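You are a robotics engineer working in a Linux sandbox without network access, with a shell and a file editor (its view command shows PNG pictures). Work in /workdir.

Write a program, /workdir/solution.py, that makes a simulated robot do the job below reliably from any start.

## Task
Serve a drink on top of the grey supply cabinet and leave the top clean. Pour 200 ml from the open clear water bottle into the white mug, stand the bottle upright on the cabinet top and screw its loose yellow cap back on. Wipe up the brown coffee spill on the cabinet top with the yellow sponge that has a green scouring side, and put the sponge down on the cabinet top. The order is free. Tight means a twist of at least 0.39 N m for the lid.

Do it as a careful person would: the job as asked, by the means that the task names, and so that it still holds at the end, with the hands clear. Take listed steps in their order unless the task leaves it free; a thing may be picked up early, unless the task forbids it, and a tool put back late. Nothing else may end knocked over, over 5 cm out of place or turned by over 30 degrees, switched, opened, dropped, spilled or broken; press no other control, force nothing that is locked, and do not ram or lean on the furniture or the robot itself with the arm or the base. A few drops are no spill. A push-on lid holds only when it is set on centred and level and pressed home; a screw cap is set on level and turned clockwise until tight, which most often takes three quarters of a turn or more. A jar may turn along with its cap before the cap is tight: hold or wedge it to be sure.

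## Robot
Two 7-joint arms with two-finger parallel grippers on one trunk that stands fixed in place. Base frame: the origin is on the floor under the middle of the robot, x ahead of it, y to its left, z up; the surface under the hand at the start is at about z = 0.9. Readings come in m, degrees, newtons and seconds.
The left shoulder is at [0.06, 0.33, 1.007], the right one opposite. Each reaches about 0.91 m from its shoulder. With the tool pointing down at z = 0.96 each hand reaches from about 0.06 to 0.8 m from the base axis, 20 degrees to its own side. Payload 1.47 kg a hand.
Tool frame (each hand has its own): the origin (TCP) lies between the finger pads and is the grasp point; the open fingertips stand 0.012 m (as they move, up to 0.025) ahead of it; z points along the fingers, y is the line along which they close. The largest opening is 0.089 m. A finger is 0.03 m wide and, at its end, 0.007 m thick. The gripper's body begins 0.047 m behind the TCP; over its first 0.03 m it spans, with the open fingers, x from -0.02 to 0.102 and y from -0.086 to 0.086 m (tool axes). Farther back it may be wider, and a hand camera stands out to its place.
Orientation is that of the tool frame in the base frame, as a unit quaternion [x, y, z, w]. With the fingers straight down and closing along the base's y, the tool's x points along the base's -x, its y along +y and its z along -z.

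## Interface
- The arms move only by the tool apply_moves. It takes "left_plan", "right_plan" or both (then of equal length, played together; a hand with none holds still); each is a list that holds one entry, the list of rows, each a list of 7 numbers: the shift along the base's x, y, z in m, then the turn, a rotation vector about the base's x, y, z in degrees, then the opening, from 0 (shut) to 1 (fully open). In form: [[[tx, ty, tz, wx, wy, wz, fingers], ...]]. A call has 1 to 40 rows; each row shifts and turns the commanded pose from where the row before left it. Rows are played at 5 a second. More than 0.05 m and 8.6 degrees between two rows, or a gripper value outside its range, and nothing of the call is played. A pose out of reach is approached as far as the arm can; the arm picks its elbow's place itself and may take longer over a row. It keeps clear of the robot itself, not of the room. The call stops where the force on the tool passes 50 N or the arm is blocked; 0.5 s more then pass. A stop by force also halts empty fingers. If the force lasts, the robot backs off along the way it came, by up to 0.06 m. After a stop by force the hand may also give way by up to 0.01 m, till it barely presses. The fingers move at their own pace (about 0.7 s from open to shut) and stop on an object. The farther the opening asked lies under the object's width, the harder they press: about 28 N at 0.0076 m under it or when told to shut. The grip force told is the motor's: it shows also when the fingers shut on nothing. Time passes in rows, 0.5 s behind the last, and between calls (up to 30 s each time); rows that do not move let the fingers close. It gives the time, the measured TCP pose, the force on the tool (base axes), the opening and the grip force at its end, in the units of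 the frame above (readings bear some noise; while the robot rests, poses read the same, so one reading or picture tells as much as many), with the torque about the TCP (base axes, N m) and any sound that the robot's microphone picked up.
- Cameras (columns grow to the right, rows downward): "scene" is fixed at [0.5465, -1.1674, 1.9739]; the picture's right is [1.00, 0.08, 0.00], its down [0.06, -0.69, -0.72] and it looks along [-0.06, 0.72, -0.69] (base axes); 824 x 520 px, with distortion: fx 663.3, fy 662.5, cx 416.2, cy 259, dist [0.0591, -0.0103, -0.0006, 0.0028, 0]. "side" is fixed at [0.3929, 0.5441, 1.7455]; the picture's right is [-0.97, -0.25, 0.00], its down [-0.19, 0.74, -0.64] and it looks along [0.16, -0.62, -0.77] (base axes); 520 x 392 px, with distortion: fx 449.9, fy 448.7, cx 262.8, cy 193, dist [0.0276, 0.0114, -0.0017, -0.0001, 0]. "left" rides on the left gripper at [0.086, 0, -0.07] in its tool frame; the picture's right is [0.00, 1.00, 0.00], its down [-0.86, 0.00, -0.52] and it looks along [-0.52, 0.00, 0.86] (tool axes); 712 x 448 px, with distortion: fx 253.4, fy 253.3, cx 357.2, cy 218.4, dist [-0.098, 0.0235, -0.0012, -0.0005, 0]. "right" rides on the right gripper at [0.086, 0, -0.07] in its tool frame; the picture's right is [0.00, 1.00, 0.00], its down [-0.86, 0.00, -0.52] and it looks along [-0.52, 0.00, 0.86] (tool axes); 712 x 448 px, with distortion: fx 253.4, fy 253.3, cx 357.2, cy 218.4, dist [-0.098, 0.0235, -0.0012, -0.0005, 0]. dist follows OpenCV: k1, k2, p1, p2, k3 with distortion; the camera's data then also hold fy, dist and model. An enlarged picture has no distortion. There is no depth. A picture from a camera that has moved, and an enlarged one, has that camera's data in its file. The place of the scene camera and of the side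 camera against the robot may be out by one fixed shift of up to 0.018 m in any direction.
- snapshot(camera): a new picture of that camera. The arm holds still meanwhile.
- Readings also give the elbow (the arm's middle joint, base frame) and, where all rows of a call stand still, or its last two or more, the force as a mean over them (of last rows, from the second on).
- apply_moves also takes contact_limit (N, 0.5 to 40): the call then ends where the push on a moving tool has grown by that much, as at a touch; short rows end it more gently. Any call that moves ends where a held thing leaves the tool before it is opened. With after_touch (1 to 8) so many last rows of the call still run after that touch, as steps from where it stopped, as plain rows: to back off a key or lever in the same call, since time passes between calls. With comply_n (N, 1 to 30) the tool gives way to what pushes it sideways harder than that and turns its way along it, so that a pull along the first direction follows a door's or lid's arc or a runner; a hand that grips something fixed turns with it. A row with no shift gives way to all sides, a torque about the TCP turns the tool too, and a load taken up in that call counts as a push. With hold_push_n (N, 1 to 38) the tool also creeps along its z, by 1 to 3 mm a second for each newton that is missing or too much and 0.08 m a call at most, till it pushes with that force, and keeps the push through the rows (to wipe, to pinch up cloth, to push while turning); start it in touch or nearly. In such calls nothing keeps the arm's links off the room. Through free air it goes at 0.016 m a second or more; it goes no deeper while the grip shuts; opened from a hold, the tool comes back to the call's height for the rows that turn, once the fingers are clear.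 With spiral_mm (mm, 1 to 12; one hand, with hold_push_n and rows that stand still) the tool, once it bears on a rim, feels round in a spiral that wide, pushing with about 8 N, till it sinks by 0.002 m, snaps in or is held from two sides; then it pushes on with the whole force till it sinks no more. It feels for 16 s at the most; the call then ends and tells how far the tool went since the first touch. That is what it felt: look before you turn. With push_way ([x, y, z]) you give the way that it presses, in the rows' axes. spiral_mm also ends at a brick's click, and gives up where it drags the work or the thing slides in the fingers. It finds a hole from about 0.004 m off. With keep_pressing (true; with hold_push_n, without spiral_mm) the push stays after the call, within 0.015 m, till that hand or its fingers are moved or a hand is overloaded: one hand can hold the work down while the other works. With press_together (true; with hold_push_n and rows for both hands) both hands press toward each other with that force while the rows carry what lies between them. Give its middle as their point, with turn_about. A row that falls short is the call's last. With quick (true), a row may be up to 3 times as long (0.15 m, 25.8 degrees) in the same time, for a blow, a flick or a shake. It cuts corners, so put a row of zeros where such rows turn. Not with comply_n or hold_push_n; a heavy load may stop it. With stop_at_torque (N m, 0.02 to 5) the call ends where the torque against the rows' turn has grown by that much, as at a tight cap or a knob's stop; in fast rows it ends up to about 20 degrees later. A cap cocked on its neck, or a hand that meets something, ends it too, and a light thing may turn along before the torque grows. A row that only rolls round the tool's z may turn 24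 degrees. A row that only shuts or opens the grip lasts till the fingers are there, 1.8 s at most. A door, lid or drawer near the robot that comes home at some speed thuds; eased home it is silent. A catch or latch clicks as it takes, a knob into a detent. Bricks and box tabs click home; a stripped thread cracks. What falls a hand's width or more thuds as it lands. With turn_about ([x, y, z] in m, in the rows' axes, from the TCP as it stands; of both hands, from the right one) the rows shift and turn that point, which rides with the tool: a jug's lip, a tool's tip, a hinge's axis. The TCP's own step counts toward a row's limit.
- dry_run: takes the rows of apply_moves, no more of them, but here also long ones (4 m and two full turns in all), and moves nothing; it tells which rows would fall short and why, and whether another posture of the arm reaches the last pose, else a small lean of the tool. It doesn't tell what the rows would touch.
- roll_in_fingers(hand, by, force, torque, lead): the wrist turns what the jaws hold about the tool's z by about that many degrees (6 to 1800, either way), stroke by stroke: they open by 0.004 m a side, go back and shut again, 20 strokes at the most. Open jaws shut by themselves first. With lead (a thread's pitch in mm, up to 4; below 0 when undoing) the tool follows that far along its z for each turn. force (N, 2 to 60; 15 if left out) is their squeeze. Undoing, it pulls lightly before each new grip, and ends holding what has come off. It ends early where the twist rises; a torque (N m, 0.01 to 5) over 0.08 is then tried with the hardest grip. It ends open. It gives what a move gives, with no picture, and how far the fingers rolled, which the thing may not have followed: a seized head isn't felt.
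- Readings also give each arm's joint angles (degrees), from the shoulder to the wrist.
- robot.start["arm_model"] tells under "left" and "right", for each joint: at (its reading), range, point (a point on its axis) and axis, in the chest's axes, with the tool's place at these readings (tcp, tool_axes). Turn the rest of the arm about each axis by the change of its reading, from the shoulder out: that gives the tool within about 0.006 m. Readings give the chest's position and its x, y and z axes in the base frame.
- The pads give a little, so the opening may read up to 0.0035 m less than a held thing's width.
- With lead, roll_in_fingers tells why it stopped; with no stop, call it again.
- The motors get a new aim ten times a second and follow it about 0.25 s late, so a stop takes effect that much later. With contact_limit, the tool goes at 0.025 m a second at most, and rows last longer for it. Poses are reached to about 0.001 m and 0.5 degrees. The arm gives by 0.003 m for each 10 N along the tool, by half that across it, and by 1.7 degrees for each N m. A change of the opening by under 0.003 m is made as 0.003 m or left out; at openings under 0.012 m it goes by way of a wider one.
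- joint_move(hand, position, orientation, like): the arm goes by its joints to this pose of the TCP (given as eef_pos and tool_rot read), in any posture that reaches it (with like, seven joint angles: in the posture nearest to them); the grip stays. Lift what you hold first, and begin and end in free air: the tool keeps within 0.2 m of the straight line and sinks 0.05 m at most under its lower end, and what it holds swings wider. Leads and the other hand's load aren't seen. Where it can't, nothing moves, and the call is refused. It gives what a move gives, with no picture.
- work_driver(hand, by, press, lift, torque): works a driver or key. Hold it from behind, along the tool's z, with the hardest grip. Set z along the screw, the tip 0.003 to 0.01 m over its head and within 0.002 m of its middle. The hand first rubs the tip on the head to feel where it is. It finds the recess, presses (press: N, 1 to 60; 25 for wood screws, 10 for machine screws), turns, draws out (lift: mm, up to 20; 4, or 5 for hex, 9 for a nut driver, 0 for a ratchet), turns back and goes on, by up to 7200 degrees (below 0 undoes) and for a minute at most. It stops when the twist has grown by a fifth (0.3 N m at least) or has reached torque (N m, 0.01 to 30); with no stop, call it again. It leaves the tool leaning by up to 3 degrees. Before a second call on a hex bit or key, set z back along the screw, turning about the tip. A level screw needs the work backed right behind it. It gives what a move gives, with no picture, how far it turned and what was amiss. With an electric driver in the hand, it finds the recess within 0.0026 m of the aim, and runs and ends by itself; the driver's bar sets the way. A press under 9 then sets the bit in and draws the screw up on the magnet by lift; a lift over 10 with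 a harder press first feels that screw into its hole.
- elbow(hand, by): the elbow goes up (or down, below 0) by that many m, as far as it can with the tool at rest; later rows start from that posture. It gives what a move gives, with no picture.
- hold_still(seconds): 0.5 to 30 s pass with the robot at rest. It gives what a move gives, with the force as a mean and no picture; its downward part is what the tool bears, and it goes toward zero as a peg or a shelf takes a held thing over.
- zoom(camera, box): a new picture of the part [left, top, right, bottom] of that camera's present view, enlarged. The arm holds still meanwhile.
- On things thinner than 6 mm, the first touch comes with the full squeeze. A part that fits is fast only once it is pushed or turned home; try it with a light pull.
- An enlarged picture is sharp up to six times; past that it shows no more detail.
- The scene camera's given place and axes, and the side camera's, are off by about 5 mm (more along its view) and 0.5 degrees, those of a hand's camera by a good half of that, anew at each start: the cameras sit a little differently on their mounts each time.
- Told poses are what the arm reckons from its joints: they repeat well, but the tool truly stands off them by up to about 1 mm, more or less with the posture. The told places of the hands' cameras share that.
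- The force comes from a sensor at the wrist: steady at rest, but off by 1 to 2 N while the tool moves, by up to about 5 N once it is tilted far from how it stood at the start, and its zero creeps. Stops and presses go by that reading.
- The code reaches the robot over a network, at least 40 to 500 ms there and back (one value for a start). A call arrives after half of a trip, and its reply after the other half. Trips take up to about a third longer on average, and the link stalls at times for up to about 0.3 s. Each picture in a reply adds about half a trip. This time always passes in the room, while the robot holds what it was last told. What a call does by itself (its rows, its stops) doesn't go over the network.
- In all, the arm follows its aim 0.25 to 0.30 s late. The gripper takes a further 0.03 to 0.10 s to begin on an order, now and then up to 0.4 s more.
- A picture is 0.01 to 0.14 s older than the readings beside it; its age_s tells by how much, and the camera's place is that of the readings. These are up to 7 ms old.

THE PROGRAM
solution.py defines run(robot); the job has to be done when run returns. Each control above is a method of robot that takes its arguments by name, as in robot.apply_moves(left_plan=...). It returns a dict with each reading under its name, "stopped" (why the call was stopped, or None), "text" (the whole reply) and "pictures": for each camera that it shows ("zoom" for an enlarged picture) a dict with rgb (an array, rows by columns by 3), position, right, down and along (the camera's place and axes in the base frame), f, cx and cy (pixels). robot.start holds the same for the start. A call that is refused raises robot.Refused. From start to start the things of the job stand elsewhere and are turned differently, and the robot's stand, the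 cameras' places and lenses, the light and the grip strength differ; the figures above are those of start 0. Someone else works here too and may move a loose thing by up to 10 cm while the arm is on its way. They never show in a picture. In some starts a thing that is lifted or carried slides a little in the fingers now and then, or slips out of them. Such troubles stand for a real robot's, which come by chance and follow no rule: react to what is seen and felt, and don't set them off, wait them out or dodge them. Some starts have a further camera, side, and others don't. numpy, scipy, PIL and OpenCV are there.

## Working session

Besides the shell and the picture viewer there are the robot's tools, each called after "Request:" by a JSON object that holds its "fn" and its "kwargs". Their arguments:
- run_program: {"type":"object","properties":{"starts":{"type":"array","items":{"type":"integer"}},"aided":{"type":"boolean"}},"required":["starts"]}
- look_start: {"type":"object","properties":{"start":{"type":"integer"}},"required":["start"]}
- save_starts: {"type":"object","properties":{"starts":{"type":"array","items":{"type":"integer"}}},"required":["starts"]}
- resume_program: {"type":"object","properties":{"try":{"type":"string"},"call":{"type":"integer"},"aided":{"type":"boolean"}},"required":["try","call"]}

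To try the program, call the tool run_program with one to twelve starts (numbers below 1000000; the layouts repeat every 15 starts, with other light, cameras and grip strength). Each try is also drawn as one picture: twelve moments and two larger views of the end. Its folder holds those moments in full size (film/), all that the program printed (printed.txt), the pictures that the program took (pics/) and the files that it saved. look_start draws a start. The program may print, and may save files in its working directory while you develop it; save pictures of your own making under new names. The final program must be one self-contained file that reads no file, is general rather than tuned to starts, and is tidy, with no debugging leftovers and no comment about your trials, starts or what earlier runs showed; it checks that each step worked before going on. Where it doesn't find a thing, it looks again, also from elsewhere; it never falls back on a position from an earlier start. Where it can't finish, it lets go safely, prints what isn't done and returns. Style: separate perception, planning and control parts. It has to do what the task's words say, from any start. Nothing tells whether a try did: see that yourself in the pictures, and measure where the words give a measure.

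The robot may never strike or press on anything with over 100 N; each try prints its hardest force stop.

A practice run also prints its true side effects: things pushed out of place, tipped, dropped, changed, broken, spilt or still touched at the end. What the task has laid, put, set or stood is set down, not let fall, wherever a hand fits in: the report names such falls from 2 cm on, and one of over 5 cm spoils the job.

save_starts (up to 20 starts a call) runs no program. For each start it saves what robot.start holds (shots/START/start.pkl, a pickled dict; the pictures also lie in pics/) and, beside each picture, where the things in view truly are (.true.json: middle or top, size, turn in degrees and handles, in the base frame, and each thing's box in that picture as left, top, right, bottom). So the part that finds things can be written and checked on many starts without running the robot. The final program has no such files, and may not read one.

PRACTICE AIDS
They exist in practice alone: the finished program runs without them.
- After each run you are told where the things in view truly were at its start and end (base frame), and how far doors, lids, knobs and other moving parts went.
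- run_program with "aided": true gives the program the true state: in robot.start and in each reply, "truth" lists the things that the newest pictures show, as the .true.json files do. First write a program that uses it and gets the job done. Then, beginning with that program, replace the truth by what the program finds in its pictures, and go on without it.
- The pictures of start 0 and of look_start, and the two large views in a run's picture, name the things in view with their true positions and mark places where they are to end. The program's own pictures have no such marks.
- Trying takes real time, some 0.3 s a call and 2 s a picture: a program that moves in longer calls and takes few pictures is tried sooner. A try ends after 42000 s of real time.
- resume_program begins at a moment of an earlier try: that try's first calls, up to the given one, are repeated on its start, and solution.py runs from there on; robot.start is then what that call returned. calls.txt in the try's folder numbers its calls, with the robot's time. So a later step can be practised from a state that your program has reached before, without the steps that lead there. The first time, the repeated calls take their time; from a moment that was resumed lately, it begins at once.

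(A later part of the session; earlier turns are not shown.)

```bash
cd /workdir; mkdir -p keep; cp solution.py keep/v1_trace.py; wc -l dev/src/*; grep -v '^\[[0-9]* [0-9]*s\]      ' runs/015_start1/trace.txt | cut -c1-230 | grep -v '> make_sure\|< make_sure\|> start_on\|> load_mark\|> sight\|> refine' | head -120; ls runs/015_start1/pics | grep -c png
```

```text
  328 dev/src/a_models.py
  396 dev/src/b_perception.py
  248 dev/src/c_planning.py
  315 dev/src/d_control.py
  253 dev/src/e_job.py
 1540 total
[4 2s] > survey {mug:_, bottle:_, cap:_, sponge:_, sprayer:_} _
[4 2s] < survey {mug:[0.5005 0.0909 0.9   ], bottle:[ 0.5388 -0.0885  0.9   ], cap:[ 0.4316 -0.1175  0.9   ], sponge:[0.4012 0.113  0.9   ], sprayer:[0.6168 0.1128 0.9   ]}
[4 2s] > wipe_up
[4 2s] > survey _
[6 2s] < survey {mug:[0.5005 0.0908 0.9   ], bottle:[ 0.5386 -0.0886  0.9   ], cap:[ 0.4316 -0.1176  0.9   ], sponge:[0.4015 0.1131 0.9   ], sprayer:[0.6191 0.113  0.9   ]}
[8 5s] < start_on [ 0.3  -0.34  1.28]{}
[8 5s] > grasp left sponge
[10 8s] < start_on [0.3982 0.1328 0.933 ]{opening:1.0000}
[12 8s] < refine [0.3988 0.1093 0.9   ]
[16 16s] < load_mark [0.0663 0.0001 0.0218]
[17 17s] > scrub left <1237>
[21 23s] < start_on [0.3852 0.0282 0.9362]{}
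[24 24s] > lower left [0.3852 0.0282 0.9362] 0.0120 3
[25 26s] < lower 0.0031
[29 47s] > set_down left _
[33 51s] < start_on [0.3665 0.1039 0.9362]{}
[36 52s] > lower left [0.3665 0.1039 0.9362] 0.0120 3.5000
[37 55s] < lower 0.0025
[37 55s] > let_go left
[39 58s] > remaining_film
[43 66s] < start_on [0.4219 0.0225 1.23  ]{}
[44 66s] < remaining_film []
[44 66s] > serve
[44 66s] > survey _
[46 67s] < start_on [0.35 0.18 1.28]{}
[48 70s] < start_on [ 0.35 -0.18  1.28]{}
[50 70s] < survey {mug:[0.5005 0.0907 0.9   ], bottle:[ 0.5391 -0.0887  0.9   ], cap:[ 0.4315 -0.1181  0.9   ], sponge:[0.3847 0.117  0.9   ], sprayer:[0.6038 0.1103 0.9   ]}
[52 73s] < start_on [0.3  0.34 1.28]{}
[52 73s] > grasp right bottle
[54 77s] < start_on [ 0.5391 -0.0887  1.014 ]{opening:1.0000}
[57 77s] < sight_bottle [ 0.5308 -0.1037  0.9001]
[57 77s] < refine [ 0.5308 -0.1037  0.9   ]
[60 84s] < sight_bottle [ 0.5321 -0.1004  0.9014]
[63 87s] < sight_bottle [ 0.5363 -0.0911  0.9016]
[63 87s] < load_mark [-0.1125 -0.0004  0.0107]
[63 87s] > lift_and_weigh right
[68 95s] < lift_and_weigh 391.8247
[68 95s] > pour right left 391.8247
[72 102s] < start_on [0.4933 0.0494 1.1491]{azimuth:_, spin:_, lift:0.0000}
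[76 112s] < start_on [0.5005 0.2135 1.1796]{}
[81 116s] < sight_bottle [ 0.4633 -0.1133  0.9589]
[81 116s] < load_mark [-0.1133 -0.0008  0.012 ]
[86 131s] < sight_bottle [ 0.461  -0.1294  0.9892]
[86 131s] < load_mark [-0.113  -0.0008  0.0121]
[86 131s] PRINT tilt 81.6 aim 90 level 53.878314009064994 total 356 slip 0.0003
[90 140s] < sight_bottle [ 0.4607 -0.1329  1.0006]
[90 140s] < load_mark [-0.1137 -0.0008  0.0122]
[90 140s] PRINT tilt 85.6 aim 144 level 124.11254477088187 total 336 slip 0.0005
[94 148s] < sight_bottle [ 0.4611 -0.1322  1.0065]
[94 148s] < load_mark [-0.1139 -0.0008  0.0124]
[94 148s] PRINT tilt 87.8 aim 173 level 184.72564803108 total 347 slip 0.0007
[98 154s] < sight_bottle [ 0.4599 -0.1322  1.0086]
[98 154s] < load_mark [-0.1132 -0.0011  0.0122]
[98 154s] PRINT tilt 88.2 aim 195 level 200.11945203367 total 353 slip 0.0003
[105 166s] < start_on [0.3  0.34 1.28]{}
[105 166s] > set_down right _
[109 171s] < start_on [0.4082 0.016  1.0149]{}
[112 172s] > lower right [0.4082 0.016  1.0149] 0.0120 3.5000
[113 175s] < lower -0.0007
[113 175s] > let_go right
[115 178s] > close_bottle
[115 178s] > survey _
[119 189s] < start_on [0.35 0.18 1.28]{}
[121 193s] < start_on [ 0.35 -0.18  1.28]{}
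[123 193s] < survey {mug:[0.5004 0.0903 0.9   ], bottle:[0.4111 0.0316 0.9   ], cap:[ 0.4316 -0.1176  0.9   ], sponge:[0.3846 0.1167 0.9   ], sprayer:[0.6178 0.1123 0.9   ]}
[125 196s] < start_on [ 0.3  -0.34  1.28]{}
[125 196s] > calibrate_over_neck left
[127 197s] < start_on [0.4111 0.0316 1.1855]{}
[128 197s] < sight_from_above [0.409  0.0291 0.9   ]
[130 200s] < start_on [0.4111 0.0316 1.1855]{}
[132 203s] < start_on [0.4111 0.0316 1.1855]{}
[133 203s] < sight_from_above [0.4116 0.0264 0.9   ]
[133 203s] > grasp left cap
[137 208s] < start_on [ 0.4316 -0.1176  0.9275]{opening:0.6000}
[140 208s] < sight_from_above [ 0.4309 -0.1198  0.9   ]
[140 208s] < refine [ 0.4309 -0.1198  0.9   ]
[144 214s] < load_mark [0.0163 0.     0.0283]
[149 222s] < start_on [0.4103 0.0277 1.1855]{}
[149 222s] > grasp right bottle
[151 226s] < start_on [0.4103 0.0277 1.014 ]{opening:1.0000}
[154 226s] < sight_bottle [0.4093 0.021  0.9001]
[154 226s] < refine [0.4093 0.021  0.9   ]
[157 232s] < sight_bottle [0.4088 0.0214 0.9008]
[159 234s] < sight_bottle [0.4103 0.0307 0.9006]
[159 234s] < load_mark [-0.1141 -0.0009  0.0105]
[159 234s] > set_cap_on left right
[160 234s] < load_mark [0.0162 0.     0.0283]
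[163 236s] > lower left [0.4109 0.0286 1.1405] 0.0120 4
[164 238s] < lower -0.0058
[164 238s] PRINT cap touch -0.0057925068140916025 offset [-0. -0. -0.] bias [ 0.0008  0.0017 -0.    ]
[164 238s] > screw_tight left right
[165 265s] PRINT the twist at the wrist rose to the torque asked for 219.0
[171 272s] < start_on [0.3  0.34 1.28]{}
[171 272s] > let_go right
[175 280s] < start_on [ 0.3  -0.34  1.28]{}
[175 280s] PRINT The job is done.
53
```

View /workdir/runs/015_start1/film.png

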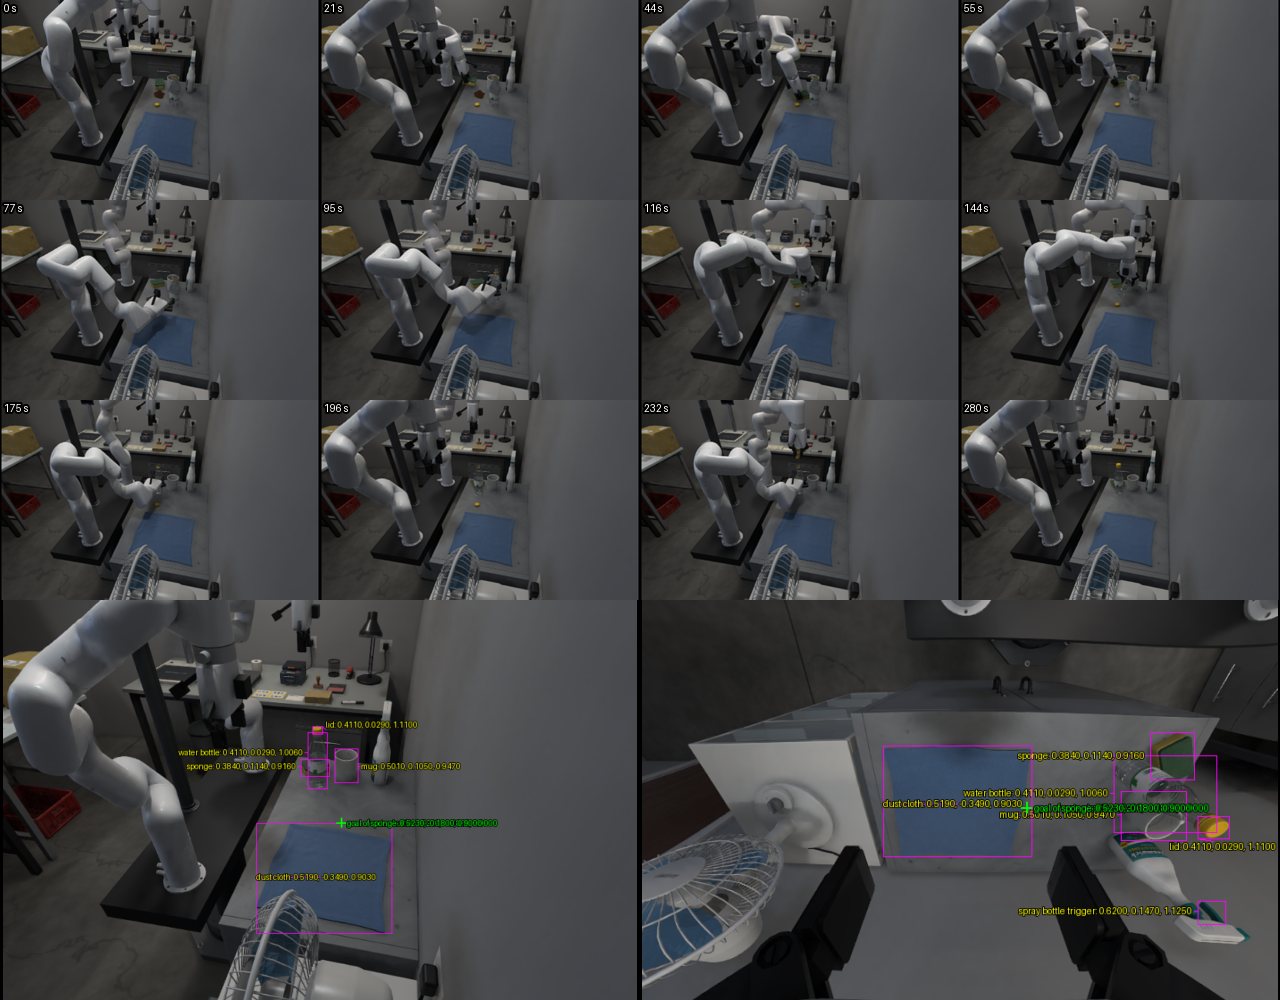

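```bash
cd /workdir && ls runs | tail -5 && wc -l dev/src/*.py && cat dev/src/a_models.py
```

```text
013_start14
013_start8
013_start9
014_start7
015_start1
  328 dev/src/a_models.py
  396 dev/src/b_perception.py
  248 dev/src/c_planning.py
  315 dev/src/d_control.py
  253 dev/src/e_job.py
 1540 total
"""Serve a drink: wipe up the coffee, pour 200 ml into the mug, stand the bottle down and screw its cap on.

The parts are models (robot and things), perception, planning, control and the job itself.
Lengths are in metres, angles in degrees and volumes in millilitres. A pose is a 4 x 4 matrix in the base
frame; most functions take whole arrays of poses.
"""
import collections
import functools
import itertools
from dataclasses import dataclass, field, replace

import cv2
import numpy as np
from scipy import ndimage, optimize
from scipy.spatial import cKDTree
from scipy.spatial.transform import Rotation

# ======================================================================================================
# Models
# ======================================================================================================

X, Y, Z = np.eye(3)
HANDS = ("left", "right")
OTHER = {"left": "right", "right": "left"}

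TOP = 0.9
CABINET_SIZE = np.array([0.44, 0.74])
WALL_GAP = 0.012
SERVING = 200.0
CAP_TORQUE = 0.39

OPEN = 0.0887
CAMERA_PLACE = np.array([0.086, 0.0, -0.07])
CAMERA_TILT = 31.1

MUG_HEIGHT, MUG_OUTER, MUG_INNER, MUG_FLOOR = 0.095, 0.039, 0.035, 0.007
MUG_HANDLE = np.array([[0.050, 0, 0.079], [0.058, 0, 0.079], [0.066, 0, 0.074], [0.071, 0, 0.063]])
BOTTLE_HEIGHT, BOTTLE_RADIUS, BOTTLE_MOUTH, BOTTLE_GRAMS = 0.213, 0.032, 0.0125, 20.0
BOTTLE_PROFILE = ([0.0, 0.133, 0.187, 0.213], [0.032, 0.032, 0.0135, 0.0135])
CAP_HEIGHT, CAP_RADIUS, CAP_PITCH_MM = 0.013, 0.016, 2.7
SPONGE_SIZE = np.array([0.09, 0.06, 0.032])

# The yellow cylinders by which bottle and cap are measured: radius, lower and upper height.
BANDS = {"bottle": (0.015, 0.197, 0.202), "cap": (CAP_RADIUS, 0.0, CAP_HEIGHT)}

# Each thing as upright rounded boxes: middle along its own x, half length, half width, rounding, foot, top.
SOLIDS = {
    "mug": [(0, 0, 0, MUG_OUTER, 0, MUG_HEIGHT), (0.055, 0.015, 0, 0.007, 0.015, 0.086)],
    "bottle": [(0, 0, 0, 0.032, 0, 0.15), (0, 0, 0, 0.026, 0.15, 0.175), (0, 0, 0, 0.018, 0.175, 0.217)],
    "cap": [(0, 0, 0, CAP_RADIUS, 0, CAP_HEIGHT)],
    "sponge": [(0, 0.041, 0.026, 0.004, 0, 0.032)],
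    "sprayer": [(0, 0.028, 0.003, 0.028, 0, 0.17), (0, 0, 0, 0.03, 0.17, 0.2), (0.007, 0.038, 0, 0.017, 0.195, 0.275)],
}

# The things that are carried, as spheres (x, y, z, radius) in their own frame.
SPHERES = {
    "bottle": np.array(
        [(0, 0, z, 0.033) for z in np.linspace(0.033, 0.133, 7)]
        + [(0.022 * np.cos(a), 0.022 * np.sin(a), 0.01, 0.01) for a in np.radians(np.arange(0, 360, 45))]
        + [(0, 0, 0.148, 0.027), (0, 0, 0.162, 0.022), (0, 0, 0.176, 0.018), (0, 0, 0.194, 0.0165), (0, 0, 0.203, 0.014)]),
    "cap": np.array([(0.01 * np.cos(a), 0.01 * np.sin(a), 0.0065, 0.0065) for a in np.radians(np.arange(0, 360, 60))]),
    "sponge": np.array(list(itertools.product(np.linspace(-0.036, 0.036, 5), (-0.021, 0, 0.021), (0.01, 0.022), [0.01]))),
}


class Trouble(Exception):
    """A step did not work as it should."""


def vectors(x, y, z):
    return np.stack(np.broadcast_arrays(x, y, z), -1).astype(float)


def heading(angle):
    return vectors(np.cos(np.radians(angle)), np.sin(np.radians(angle)), 0)


def bearing(vector):
    return np.degrees(np.arctan2(vector[..., 1], vector[..., 0]))


def length(vector):
    return np.sqrt(np.sum(np.square(vector), -1))


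def combinations(*values):
    """Every combination of the values, as one flat array for each of them."""
    return [grid.ravel() for grid in np.meshgrid(*values, indexing="ij")]


def shift(vector):
    vector = np.asarray(vector, float)
    pose = np.tile(np.eye(4), vector.shape[:-1] + (1, 1))
    pose[..., :3, 3] = vector
    return pose


def turn(axis, angle):
    vector = np.radians(angle)[..., None] * np.asarray(axis, float)
    pose = shift(np.zeros(vector.shape))
    pose[..., :3, :3] = Rotation.from_rotvec(vector.reshape(-1, 3)).as_matrix().reshape(vector.shape + (3,))
    return pose


def origin(pose):
    return pose[..., :3, 3]


def inverse(pose):
    return np.linalg.inv(pose)


def raised(pose, height):
    return shift(vectors(0, 0, height)) @ pose


def transform(pose, points):
    return points @ np.swapaxes(pose[..., :3, :3], -1, -2) + pose[..., None, :3, 3]


def rotation_between(start, goal):
    """The rotation vector, in degrees about the base's axes, that takes one pose's axes to the other's."""
    change = goal[..., :3, :3] @ np.swapaxes(start[..., :3, :3], -1, -2)
    return Rotation.from_matrix(change.reshape(-1, 3, 3)).as_rotvec(degrees=True).reshape(change.shape[:-1])


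def between(start, goal, shares):
    """Poses at these shares of the straight way from start to goal."""
    shares = np.asarray(shares, float)[:, None]
    poses = turn(rotation_between(start, goal)[..., None, :] * shares, 1.0) @ start[..., None, :, :]
    poses[..., :3, 3] = origin(start)[..., None, :] + (origin(goal) - origin(start))[..., None, :] * shares
    return poses


def chain(poses, steps):
    """The way through a list of poses, with so many steps for each leg."""
    poses = np.broadcast_arrays(*poses)
    shares = np.arange(1, steps + 1) / steps
    legs = [between(start, goal, shares) for start, goal in zip(poses, poses[1:])]
    return np.concatenate([poses[0][..., None, :, :]] + legs, -3)


def standing(x, y, yaw=0.0):
    """The pose of a thing that stands on the cabinet top; a thing's origin is the middle of its foot."""
    return shift(vectors(x, y, TOP)) @ turn(Z, yaw)


def hand_pose(position, azimuth, pitch=90.0):
    """At pitch 0 the fingers point to the azimuth, camera on top; at 90 they point down, camera to the azimuth."""
    level = np.array([[0, 0, 1, 0], [0, -1, 0, 0], [1, 0, 0, 0], [0, 0, 0, 1]], float)
    return shift(position) @ turn(Z, azimuth) @ turn(Y, pitch) @ level


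def circle(radius, count=48):
    return radius * heading(np.arange(count) * 360 / count)


def placed(pose, spheres):
    centres = transform(pose, spheres[:, :3])
    return np.concatenate([centres, np.broadcast_to(spheres[:, 3:], centres.shape[:-1] + (1,))], -1)


def fingertips(width):
    """How far the fingertips stand ahead of the TCP; they swing forward as the jaws close."""
    return np.sqrt(0.0547 ** 2 - (0.035 - (OPEN - width) / 2) ** 2) - 0.03


def hand_spheres(width):
    """The gripper with its camera and the wrist's last link, as spheres in the tool frame."""
    half, tip = width / 2, fingertips(width)
    root, link = complex(0.035, -0.091), complex(half - 0.009, tip + 0.03)
    pivot, knuckle = root + link, root + link * complex(0.051, 0.018) / complex(0.0355, 0.042)
    heel = complex(half + 0.0115, tip - 0.047)
    linkage = np.r_[np.linspace(heel, pivot, 3), np.linspace(pivot, knuckle, 3)[1:], np.linspace(knuckle, root, 4)[1:3]]
    side = [(x, half + 0.007, tip - 0.0075 - back, 0.0075) for x in (-0.008, 0.008) for back in np.linspace(0, 0.04, 5)]
    side += [(0, point.real, point.imag, 0.008) for point in linkage]
    side += [(0, point.real, point.imag, 0.012) for point in (heel - 0.3 * link, heel - 0.6 * link)]
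    side += [(x, y, -0.065, 0.018) for x in (-0.007, 0.007) for y in (0.011, 0.033)]
    side += [(0, 0.023, -0.092, 0.029), (0, 0.016, -0.12, 0.033), (0, 0.01, -0.148, 0.038)]
    middle = [(-0.043, 0, -0.096, 0.018), (-0.043, 0, -0.114, 0.018), (0, 0, -0.178, 0.056)]
    middle += [(0, 0, z, 0.043) for z in (-0.22, -0.25, -0.28)]
    middle += [(0.05, 0, -0.118, 0.011), (0.07, 0, -0.104, 0.011), (0.092, 0, -0.085, 0.019)]
    return np.array(side + [(x, -y, z, r) for x, y, z, r in side] + middle)


class Arm:
    """The kinematics of one arm. Joint angles are in radians here."""

    def __init__(self, model, chest):
        self.zero = np.radians(model["at"])
        self.low, self.high = np.radians(np.array(model["range"]) + [7, -7]).T.copy()
        self.low[[3, 5]] = np.radians([28, 14])  # keep the elbow and the wrist from going straight
        self.points, axes = np.array(model["point"]) + chest, np.array(model["axis"])
        self.axes = axes / length(axes)[:, None]
        self.crosses = np.array([np.cross(np.eye(3), axis) for axis in self.axes])
        self.tool = shift(np.array(model["tcp"]) + chest)
        self.tool[:3, :3] = Rotation.from_matrix(np.array(model["tool_axes"]).T).as_matrix()
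        self.shoulder = self.points[0]

    def forward(self, angles):
        """The tool poses, and a point on each joint's axis with that axis."""
        change = (angles - self.zero)[..., None, None]
        turns = np.eye(3) + np.sin(change) * self.crosses + (1 - np.cos(change)) * (self.crosses @ self.crosses)
        pose, points, axes = shift(np.zeros((len(angles), 3))), [], []
        for joint in range(7):
            points.append(pose[:, :3, :3] @ self.points[joint] + origin(pose))
            axes.append(pose[:, :3, :3] @ self.axes[joint])
            pose[:, :3, :3] = pose[:, :3, :3] @ turns[:, joint]
            pose[:, :3, 3] = points[-1] - pose[:, :3, :3] @ self.points[joint]
        return pose @ self.tool, np.stack(points, 1), np.stack(axes, 1)

    def solve(self, goals, angles, rounds=8):
        """Joint angles near the given ones for these tool poses, and whether they get there."""
        low, high = np.minimum(self.low, angles), np.maximum(self.high, angles)
        angles, todo = np.array(angles), np.arange(len(goals))
        for _ in range(rounds):
            pose, points, axes = self.forward(angles[todo])
            error = np.c_[origin(goals[todo]) - origin(pose), 0.3 * np.radians(rotation_between(pose, goals[todo]))]
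            short = length(error) > 0.001
            todo = todo[short]
            if not len(todo):
                break
            rates = np.concatenate([np.cross(axes, origin(pose)[:, None] - points), 0.3 * axes], 2)[short]
            step = rates @ np.linalg.solve(np.swapaxes(rates, 1, 2) @ rates + 1e-4 * np.eye(6), error[short, :, None])
            step = step[..., 0] * np.minimum(1, 0.4 / (np.abs(step).max(1) + 1e-9))
            angles[todo] = np.clip(angles[todo] + step, low[todo], high[todo])
        return angles, ~np.isin(np.arange(len(goals)), todo)

    def follow(self, ways, angles):
        """Joint angles along each way of tool poses, and whether the arm keeps to it."""
        angles = np.array(np.broadcast_to(angles, (len(ways), 7)))
        postures, alive = [], np.ones(len(ways), bool)
        for step in range(ways.shape[1]):
            if alive.any():
                angles[alive], alive[alive.copy()] = self.solve(ways[alive, step], angles[alive])
            postures.append(angles.copy())
        return np.stack(postures, 1), alive

    def reach(self, start, angles, goals):
        """The postures in which the arm, coming from this pose and posture, is likely to arrive at the goals."""
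        angles = np.tile(angles, (len(goals), 1))
        for poses in np.swapaxes(between(start, goals, np.linspace(0.1, 1, 10)), 0, 1):
            angles, there = self.solve(poses, angles, 4)
        wound = ~there & (np.abs(angles[:, 6]) > 0.95 * self.high[6])
        angles[wound, 6] *= -0.7
        return self.solve(goals, angles, 15)[0]

    def spheres(self, angles):
        """Wrist, forearm and elbow as spheres in the base frame."""
        _, points, axes = self.forward(angles)
        elbow, wrist = points[:, 3], points[:, 5]
        inward = axes[:, 4] * np.sign(np.sum(axes[:, 4] * (elbow - wrist), 1))[:, None]
        bulge, waist = wrist + 0.075 * axes[:, 5], wrist + 0.17 * inward
        centres = [wrist - 0.015 * axes[:, 5], wrist + 0.03 * axes[:, 5], bulge]
        centres += list(np.linspace(bulge, waist, 4)[1:]) + list(np.linspace(waist, elbow, 4)[1:])
        centres += list(np.linspace(elbow, points[:, 1], 4)[1:3])
        radii = np.r_[[0.048] * 8, [0.06] * 3]
        return np.concatenate([np.stack(centres, 1), np.tile(radii[:, None], (len(angles), 1, 1))], 2)


class Water:
    """How much water the bottle keeps at a tilt, from the shape of its inside."""

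    def __init__(self):
        x, z = combinations(np.arange(-0.0315, 0.032, 0.0005), np.arange(0.002, BOTTLE_HEIGHT, 0.0005))
        inner = np.interp(z, *BOTTLE_PROFILE) - 0.001
        cells = 2 * np.sqrt(np.maximum(inner ** 2 - x ** 2, 0)) * 0.0005 ** 2 * 1e6
        self.tilts = np.arange(0.0, 112.0)
        self.kept = np.array([cells[(z - BOTTLE_HEIGHT) * np.cos(a) < (x - BOTTLE_MOUTH) * np.sin(a)].sum()
                              for a in np.radians(self.tilts)])

    def kept_at(self, tilt):
        return float(np.interp(tilt, self.tilts, self.kept))

    def tilt_for(self, kept):
        return float(np.interp(-kept, -self.kept, self.tilts))


@dataclass
class Scene:
    """What is known of the cabinet top: its corners, the poses of the things on it and its covered patches."""
    low: np.ndarray
    high: np.ndarray
    things: dict = field(default_factory=dict)
    cloth: np.ndarray = field(default_factory=lambda: np.zeros((0, 3)))
    spill: np.ndarray = field(default_factory=lambda: np.zeros((0, 3)))

    def distance(self, points, skip=()):
        """How far these points are from the things on the top."""
        least = np.full(points.shape[:-1], np.inf)
        for name in self.things.keys() - set(skip):
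            x, y, z = np.moveaxis((points - origin(self.things[name])) @ self.things[name][:3, :3], -1, 0)
            for middle, half_x, half_y, rounding, foot, top in SOLIDS[name]:
                level = np.hypot(np.maximum(np.abs(x - middle) - half_x, 0), np.maximum(np.abs(y) - half_y, 0)) - rounding
                upright = np.maximum(foot - z, z - top)
                outside = np.hypot(np.maximum(level, 0), np.maximum(upright, 0))
                least = np.minimum(least, outside + np.minimum(np.maximum(level, upright), 0))
        return least

    def room_distance(self, points):
        """How far these points are from the wall behind the cabinet and from what stands to its right."""
        x, y = points[..., 0], points[..., 1]
        beside = np.hypot(np.maximum(self.low[0] - x, 0), np.maximum(y - self.low[1] + 0.02, 0))
        return np.minimum(self.high[0] + WALL_GAP - x, beside)

    def hides(self, eye, points, skip=()):
        sights = points[..., None, :] + (eye - points)[..., None, :] * np.linspace(0, 0.8, 25)[:, None]
        return self.distance(sights, skip).min(-1) < 0.006


@dataclass
class Hand:
    """An arm as it stands, and what it carries; the grip is the pose of that thing in the tool frame."""
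    arm: Arm
    pose: np.ndarray = None
    angles: np.ndarray = None
    width: float = OPEN
    load: str = None
    grip: np.ndarray = None

    def tool_spheres(self):
        spheres = hand_spheres(self.width)
        return np.r_[spheres, placed(self.grip, SPHERES[self.load])] if self.load else spheres

    def spheres(self):
        return np.r_[placed(self.pose, self.tool_spheres()), self.arm.spheres(self.angles[None])[0]]
```

```bash
cd /workdir && cat dev/src/b_perception.py
```

```text
# ======================================================================================================
# Perception
# ======================================================================================================

def ramp(values, zero, one):
    return np.clip((values - zero) / (one - zero), 0, 1)


def mean_seen(values, axis=0):
    """The mean of the values that are not NaN, and NaN where there is none."""
    values = np.asarray(values)
    count = np.isfinite(values).sum(axis)
    return np.where(count > 0, np.nansum(values, axis) / np.maximum(count, 1), np.nan)


def white_balance(rgb):
    """The gains that make a picture's commonest tint, that of the grey surfaces, neutral."""
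    pixels = cv2.blur(rgb.astype(np.float32), (5, 5))[::4, ::4].reshape(-1, 3)
    pixels = pixels[(pixels.min(1) > 0.5 * np.median(pixels)) & (pixels.max(1) < 245)]
    tints, tint = np.log(pixels / pixels[:, 1:2]), np.zeros(3)
    for window in (0.25, 0.15, 0.08, 0.05):
        near = length(tints - tint) < window
        if near.any():
            tint = np.median(tints[near], 0)
    return np.exp(-tint).astype(np.float32)


class View:
    """A picture with its camera's geometry, its colour layers and the spheres that stand in its way."""

    DEPTH_MAP = (128, 80)

    def __init__(self, picture, gains, blockers):
        self.place = np.array(picture["position"], float)
        self.axes = np.array([picture[name] for name in ("right", "down", "along")], float)
        self.focal = np.array([picture["f"], picture.get("fy", picture["f"])], float)
        self.centre = np.array([picture["cx"], picture["cy"]], float)
        self.lens = np.array(picture.get("dist", np.zeros(5)), float)
        self.size = np.array(picture["rgb"].shape[1::-1])
        self.span = 1.25 * np.maximum(self.centre, self.size - self.centre) / self.focal
        self.free = self.free_depths(blockers)
        self.layers = self.colour_layers(picture["rgb"].astype(np.float32) * gains)

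    @staticmethod
    def colour_layers(rgb):
        light = np.log(rgb.sum(2) + 9)
        red, green, blue = np.moveaxis(cv2.GaussianBlur(rgb, (0, 0), 0.6), 2, 0)
        total = red + green + blue + 9
        warm, amber = (red - green) / total, (green - blue) / total
        hue = warm / np.maximum(amber, 0.02)
        return {
            "light": light, "warm": warm, "tan": warm + amber,
            "yellow": ramp(amber, 0.06, 0.15) * ramp(hue, 0.85, 0.65) * ramp(hue, -0.15, 0.05),
            "brown": ramp(warm + amber, 0.1, 0.2) * ramp(hue, 0.55, 0.75),
            "green": ramp(warm, -0.04, -0.11) * ramp(amber, 0.04, 0.09),
            "teal": ramp(warm, -0.07, -0.15) * ramp(np.abs(amber), 0.07, 0.04),
            "blue": ramp(amber, -0.03, -0.065) * ramp(warm, -0.015, -0.04),
        }

    def free_depths(self, blockers):
        """A coarse map of how far each line of sight runs before it meets a blocker."""
        spans = [np.linspace(-span, span, count) for span, count in zip(self.span, self.DEPTH_MAP)]
        rays = vectors(*np.meshgrid(*spans), 1)
        centres = (blockers[:, :3] - self.place) @ self.axes.T
        ahead = (centres[:, 2] > 0) & (length(centres) > blockers[:, 3] + 0.01)
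        centres, radii = centres[ahead], blockers[ahead, 3] + 0.003
        along = (rays / length(rays)[..., None]) @ centres.T
        hit = (along > 0) & (length(centres) ** 2 - along ** 2 < radii ** 2)
        return np.where(hit, along, np.inf).min(-1, initial=np.inf)

    def slopes(self, points):
        local = (points - self.place) @ self.axes.T
        return np.clip(local[..., :2] / np.maximum(local[..., 2:], 1e-6), -self.span, self.span), length(local)

    def distort(self, slopes):
        k1, k2, p1, p2, k3 = self.lens
        u, v = slopes[..., 0], slopes[..., 1]
        r2 = u * u + v * v
        gain = 1 + r2 * (k1 + r2 * (k2 + r2 * k3)) + 2 * (p1 * v + p2 * u)
        return np.stack([u * gain + p2 * r2, v * gain + p1 * r2], -1) * self.focal + self.centre

    def project(self, points):
        return self.distort(self.slopes(points)[0])

    def rays(self, pixels):
        """The lines of sight of these pixels, in the base's axes."""
        slopes = (pixels - self.centre) / self.focal
        for _ in range(12):
            slopes = slopes + (pixels - self.distort(slopes)) / self.focal
        return vectors(*slopes.T, 1) @ self.axes

    def yellow_blobs(self):
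        """For each whole yellow blob: the lines of sight of its outline, its solidity and the colours around it."""
        mask = ndimage.binary_closing(self.layers["yellow"] > 0.3, iterations=2, border_value=0)
        labels, _ = ndimage.label(mask, np.ones((3, 3)))
        blobs = []
        for index, window in enumerate(ndimage.find_objects(labels), 1):
            extent = max(part.stop - part.start for part in window)
            if extent < 8 or any(part.start <= 2 or part.stop >= size - 2 for part, size in zip(window, mask.shape)):
                continue
            reach = 3 + min(extent // 6, 12)
            window = tuple(slice(max(part.start - reach, 0), part.stop + reach) for part in window)
            blob = ndimage.binary_fill_holes(labels[window] == index)
            around = ndimage.binary_dilation(blob, iterations=reach) & ~ndimage.binary_dilation(blob)
            outline = np.argwhere(blob & ~ndimage.binary_erosion(blob))[:, ::-1] + [window[1].start, window[0].start]
            corners = (outline[:, None] + circle(0.3, 4)[:, :2]).reshape(-1, 2)
            solidity = blob.sum() / cv2.contourArea(cv2.convexHull(np.float32(corners)))
            neighbours = {name: layer[window][around].mean() for name, layer in self.layers.items()}
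            blobs.append((self.rays(corners), solidity, neighbours))
        return blobs

    def sample(self, layer, points):
        """A layer's values at these points of the room, NaN where the picture does not show them."""
        slopes, distance = self.slopes(points)
        pixels = self.distort(slopes)
        cells = np.rint((slopes / self.span + 1) / 2 * (np.array(self.DEPTH_MAP) - 1)).astype(int)
        seen = np.all((pixels >= 0) & (pixels <= self.size - 1), -1) & (distance < self.free[cells[..., 1], cells[..., 0]])
        values = np.full(seen.shape, np.nan, np.float32)
        values[seen] = ndimage.map_coordinates(self.layers[layer], pixels[seen].T[::-1], order=1)
        return values


class Grid:
    """A level grid onto which pictures are projected, so that things at its height show in their true size."""

    def __init__(self, low, high, step=0.002):
        self.step = step
        self.x, self.y = np.meshgrid(np.arange(low[0], high[0], step), np.arange(low[1], high[1], step), indexing="ij")

    def contains(self, point):
        return self.x[0, 0] < point[0] < self.x[-1, 0] and self.y[0, 0] < point[1] < self.y[0, -1]

    def points(self, height=0.0):
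        return vectors(self.x, self.y, TOP + height)

    def maps(self, views, layer, height):
        points = self.points(height)
        return [view.sample(layer, points) for view in views]

    def ring_mean(self, values, inner, outer):
        """The mean over a ring around each cell, NaN where much of the ring is not seen."""
        reach = int(outer / self.step) + 1
        radius = self.step * np.hypot(*np.mgrid[-reach:reach + 1, -reach:reach + 1])
        kernel = ((radius >= inner) & (radius <= outer)).astype(np.float32)
        total, seen = (cv2.filter2D(image, -1, kernel / kernel.sum(), borderType=cv2.BORDER_CONSTANT)
                       for image in (np.nan_to_num(values), np.isfinite(values).astype(np.float32)))
        return np.where(seen > 0.6, total / np.maximum(seen, 0.6), np.nan)

    def best_place(self, scores, least):
        """The place on which the views' scores agree, or None. Each view may be out by a few millimetres."""
        reach = 2 * int(0.004 / self.step) + 1
        known = [np.nan_to_num(score, nan=-1) for score in scores]
        widened = [np.where(np.isnan(score), np.nan, ndimage.maximum_filter(filled, reach))
                   for score, filled in zip(scores, known)]
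        agreed = np.nansum(widened, 0) / (np.isfinite(widened).sum(0) + 0.1)
        row, column = np.unravel_index(np.argmax(agreed), agreed.shape)
        if agreed[row, column] < least:
            return None
        near = np.hypot(self.x - self.x[row, column], self.y - self.y[row, column]) < 0.009
        places, weights = [], []
        for score in (filled[near] for filled in known if filled[near].max() > least):
            weight = np.maximum(score - 0.8 * score.max(), 0)
            places.append(np.average([self.x[near], self.y[near]], 1, weight))
            weights.append(score.max() ** 2)
        return np.average(places, 0, weights)

    def patches(self, mask, least_area):
        """The connected patches of a mask as points on the top, largest first."""
        labels, count = ndimage.label(mask)
        sizes = np.bincount(labels.ravel(), minlength=count + 1)[1:]
        points = self.points()
        return [points[labels == index + 1] for index in np.argsort(-sizes) if sizes[index] * self.step ** 2 >= least_area]


Sighting = collections.namedtuple("Sighting", "by_height by_width ratio neighbours")


def evidence(views, layer, points):
    return mean_seen([view.sample(layer, points) for view in views])


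def find_cabinet(views):
    """The near right and far left corners of the cabinet top, which is lighter than what lies below it."""
    grid = Grid((0.23, -0.8), (0.95, 0.5))
    maps = np.array(grid.maps(views, "light", 0.0))
    rows, columns = cells = np.rint(CABINET_SIZE / grid.step).astype(int)
    rises = []
    for axis in (0, 1):
        steps = np.clip(np.roll(maps, -2, axis + 1) - np.roll(maps, 2, axis + 1), -0.25, 0.25)
        steps = ndimage.gaussian_filter1d(np.nan_to_num(mean_seen(steps)), 1, axis)
        stretch = cells[1 - axis]
        rises.append(ndimage.uniform_filter1d(steps, stretch, 1 - axis, origin=-(stretch // 2)))
    front, back = rises[0][:-rows, :-columns], rises[0][rows:, :-columns]
    right, left = rises[1][:-rows, :-columns], rises[1][:-rows, columns:]
    scores = front - left + 0.2 * (np.abs(back) + np.abs(right))
    corner = np.unravel_index(np.argmax(scores), scores.shape)
    low = np.array([grid.x[corner], grid.y[corner]])
    return low, low + CABINET_SIZE


def find_film(views, scene, wiped):
    """The points at the wiped ones where the top is still browner than around them; None if they are hidden."""
    grid = Grid(wiped.min(0) - 0.04, wiped.max(0) + 0.04)
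    reach = cKDTree(wiped).query(grid.points())[0]
    residues = []
    for view, tan in zip(views, grid.maps(views, "tan", 0.0)):
        tan = grid.ring_mean(np.where(scene.hides(view.place, grid.points()), np.float32("nan"), tan), 0, 0.004)
        surroundings = tan[(reach > 0.01) & (reach < 0.04) & np.isfinite(tan)]
        if len(surroundings) > 100:
            residues.append(tan - np.median(surroundings))
    if not residues or np.isfinite(mean_seen(residues)[reach < 0.003]).mean() < 0.9:
        return None
    film = (mean_seen(residues) > 0.016) & (reach < 0.012)
    return np.concatenate(grid.patches(ndimage.binary_opening(film), 6e-5) + [np.zeros((0, 3))])


def sight_bands(view, name, level):
    """Where the yellow blobs of a view would put the cap or the bottle, if its axis is the level's z.

    Each blob gives two places for the thing's foot: one from the known height of its band over the level, one
    from the band's known width. The third value is the ratio of their distances: near 1 for the real thing.
    """
    radius, foot, top = BANDS[name]
    eye = transform(inverse(level), view.place[None])[0]
    for rays, solidity, neighbours in view.yellow_blobs:
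        rays = rays @ level[:3, :3]
        middle = bearing(rays.mean(0))
        sideways = (bearing(rays) - middle + 180) % 360 - 180
        spread = np.radians(np.ptp(sideways)) / 2
        if spread > 1.2:
            continue
        way = heading(middle + (sideways.min() + sideways.max()) / 2)
        rises = rays[:, 2] / length(rays[:, :2])
        by_width = radius / np.sin(spread)
        by_height = (foot - eye[2]) / min(rises.min(), -1e-3) + radius
        if name == "cap":
            far = (top - eye[2]) / min(rises.max(), -1e-3) - radius
            if solidity < 0.85 or abs(far - by_height) > 0.006 + 0.015 * far:
                continue
            by_height = (by_height + far) / 2
        height = eye[2] + rises.mean() * (by_width - radius / 2) - (foot + top) / 2
        places = transform(level, np.array([eye * (X + Y) + by_height * way, eye * (X + Y) + by_width * way + height * Z]))
        yield Sighting(places[0], places[1], by_width / max(by_height, 1e-3), neighbours)


def find_band(views, grid, name):
    """The cap, or the clear bottle by the yellow ring on its neck: the place that most views agree on."""
    backdrops = ("green", "teal") if name == "cap" else ("green", "teal", "brown")
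    places = np.array([seen.by_height for view in views for seen in sight_bands(view, name, standing(0, 0))
                       if 0.82 < seen.ratio < 1.25 and grid.contains(seen.by_height)
                       and sum(seen.neighbours[layer] for layer in backdrops) < 0.1])
    if not len(places):
        return None
    agree = length(places[:, None] - places) < 0.015
    best = agree[np.argmax(agree.sum(1))]
    if agree[~best].sum(1).max(initial=0) >= best.sum():
        return None
    return standing(*np.median(places[best], 0)[:2])


def find_cap(views, grid):
    return find_band(views, grid, "cap")


def find_bottle(views, grid):
    return find_band(views, grid, "bottle")


def rim_scores(grid, light):
    """How much each cell looks like the middle of the mug's bright rim."""
    def moved(offset):
        return ndimage.shift(light, -np.rint(offset[:2] / grid.step), order=0, cval=np.nan)

    total, count = np.zeros(light.shape), np.zeros(light.shape)
    for way in circle(1.0, 32):
        inside, rim, outside = (moved(radius * way) for radius in (0.031, 0.037, 0.043))
        ridge = np.clip((rim - inside) / 0.15, -1, 1) + 0.5 * np.clip((rim - outside) / 0.15, -1, 1)
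        total, count = total + np.nan_to_num(ridge), count + np.isfinite(ridge)
    return np.where(count >= 22, total / 1.5 / np.maximum(count, 22), np.nan)


def find_mug(views, grid):
    """The mug by its rim; its x axis points to the handle."""
    place = grid.best_place([rim_scores(grid, light) for light in grid.maps(views, "light", MUG_HEIGHT)], 0.66)
    if place is None:
        return None
    poses = standing(*place, np.arange(0, 360, 4))
    bar, left, right = (np.array([view.sample("light", transform(poses, MUG_HANDLE + aside * Y)) for view in views])
                        for aside in (0, 0.012, -0.012))
    ridges = np.clip(np.minimum(bar - left, bar - right), -0.05, 0.25)
    scores = ndimage.gaussian_filter1d(np.nan_to_num(mean_seen(mean_seen(ridges), 1)), 1.5, mode="wrap")
    return poses[np.argmax(scores)]


def find_sponge(views, grid):
    """The sponge by its green side; its x axis runs along its length."""
    green = mean_seen(grid.maps(views, "green", SPONGE_SIZE[2] - 0.003))
    for patch in grid.patches(ndimage.binary_opening(green > 0.5, iterations=2), 0.003):
        middle, sides, angle = cv2.minAreaRect(patch[:, :2].astype(np.float32))
        if np.abs(np.sort(sides)[::-1] - SPONGE_SIZE[:2]).max() < 0.012:
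            return standing(*middle, angle + 90 * (sides[1] > sides[0]))
    return None


def find_sprayer(views, grid):
    """The spray bottle by its teal label and collar; its x axis points to the nozzle."""
    label, collar = ([grid.ring_mean(teal, 0, radius) for teal in grid.maps(views, "teal", height)]
                     for radius, height in ((0.02, 0.04), (0.011, 0.217)))
    place = grid.best_place([np.sqrt(np.maximum(a, 0) * np.maximum(b, 0)) for a, b in zip(label, collar)], 0.3)
    if place is None:
        return None
    poses = standing(*place, np.arange(0, 360, 5))
    teal = np.array([[0.05, 0, 0.26], [0.04, 0, 0.22], [0.038, 0, 0.04], [-0.038, 0, 0.04]])
    scores = np.nan_to_num(evidence(views, "teal", transform(poses, teal)), nan=0.3).sum(1)
    return poses[np.argmax(ndimage.gaussian_filter1d(scores, 2, mode="wrap"))]


FINDERS = {"mug": find_mug, "bottle": find_bottle, "cap": find_cap, "sponge": find_sponge, "sprayer": find_sprayer}


def find_patch(views, grid, layer, least_area):
    """The points of the top that a flat thing of that colour covers."""
    mask = np.any([ndimage.binary_opening(values > 0.6, iterations=2) for values in grid.maps(views, layer, 0.0)], 0)
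    return np.concatenate(grid.patches(mask, least_area) + [np.zeros((0, 3))])


def measure_from_above(view, name, guess, slack):
    """The foot of the cap or the bottle on the level of the guess and within the slack of it, or None."""
    places = [seen.by_height for seen in sight_bands(view, name, guess) if 0.85 < seen.ratio < 1.2]
    return nearest(places, origin(guess), slack)


def measure_from_side(view, guess, slack):
    """The foot of the bottle, in all three directions, from a camera about level with its ring; or None."""
    return nearest([seen.by_width for seen in sight_bands(view, "bottle", guess)], origin(guess), slack)


def measure_held_cap(view, foot):
    """How far the held cap's lower edge stands from its expected middle toward the camera, or None."""
    way = transform(inverse(foot), view.place[None])[0] * (X + Y)
    reaches = np.arange(0.006, 0.03, 0.0001)
    line = reaches[:, None, None] * way / length(way) + np.linspace(-0.002, 0.002, 9)[:, None] * np.cross(Z, way) / length(way)
    pixels = view.project(transform(foot, line.reshape(-1, 3)))
    yellow = ndimage.map_coordinates(view.layers["yellow"], pixels.T[::-1], order=1).reshape(len(reaches), -1).mean(1) > 0.5
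    return float(reaches[np.argmin(yellow)]) if yellow[0] and not yellow.all() else None


def measure_held_sponge(view, sponge, tool):
    """The end of the held sponge's green side that is nearer to the camera, in the tool frame, or None."""
    side = np.sign((view.place - origin(sponge)) @ sponge[:3, 0])
    line = transform(sponge, vectors(side * np.arange(0.02, 0.085, 0.0005), 0, SPONGE_SIZE[2]))
    green = ndimage.map_coordinates(view.layers["green"], view.project(line).T[::-1], order=1) > 0.3
    return transform(inverse(tool), line)[np.argmin(green)] if green[0] and not green.all() else None


def nearest(places, point, slack):
    return min((place for place in places if length(place - point) < slack), key=lambda p: length(p - point), default=None)


def measure_mug(view, guess):
    """The foot of the mug as this close view shows it, from the inner edge of its rim, or None."""
    grid = Grid(origin(guess) - 0.065, origin(guess) + 0.065, 0.001)
    place = grid.best_place([rim_scores(grid, grid.maps([view], "light", MUG_HEIGHT)[0])], 0.6)
    if place is None:
        return None
    edge = np.array([circle(MUG_INNER + aside, 120) + MUG_HEIGHT * Z for aside in (0.0007, -0.0007)])

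    def blur(foot):
        rim, wall = view.sample("light", foot + edge)
        return -np.nan_to_num(mean_seen(np.clip(rim - wall, -0.1, 0.25)))

    start = vectors(*place, TOP)
    options = {"initial_simplex": start + 0.001 * np.r_[np.zeros((1, 3)), np.eye(3)], "xatol": 5e-5, "fatol": 1e-4}
    return optimize.minimize(blur, start, method="Nelder-Mead", options=options).x


def measure_serving(view, foot):
    """The millilitres in the mug, from the line where the water's tint begins on its far wall, or None."""
    step = 0.00025
    heights = np.arange(MUG_FLOOR + 0.005, MUG_HEIGHT - 0.003, step)
    wall = MUG_INNER * heading(bearing(foot - view.place) + np.arange(-55, 56))
    points = foot + wall + heights[:, None, None] * Z
    sights = view.place - points
    mouth = points + sights * ((foot[2] + MUG_HEIGHT - points[..., 2:]) / sights[..., 2:])
    inside = (length((mouth - foot)[..., :2]) < MUG_INNER - 0.0015) | (heights[:, None] > MUG_HEIGHT - 0.015)
    warm = np.where(inside, view.sample("warm", points), np.nan)
    bands = np.mean([np.roll(warm, offset, 0) for offset in range(-4, 5)], 0)
    steps = np.clip(bands[10:] - bands[:-10], -0.02, 0.04)[4:-4]
    strength = np.where(np.isfinite(steps).sum(1) >= 25, mean_seen(steps, 1), 0)
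    if strength.max() < 0.007:
        return None
    level = heights[9:-9][np.argmax(strength)]
    return float(np.pi * MUG_INNER ** 2 * (level - MUG_FLOOR) * 1e6)
```

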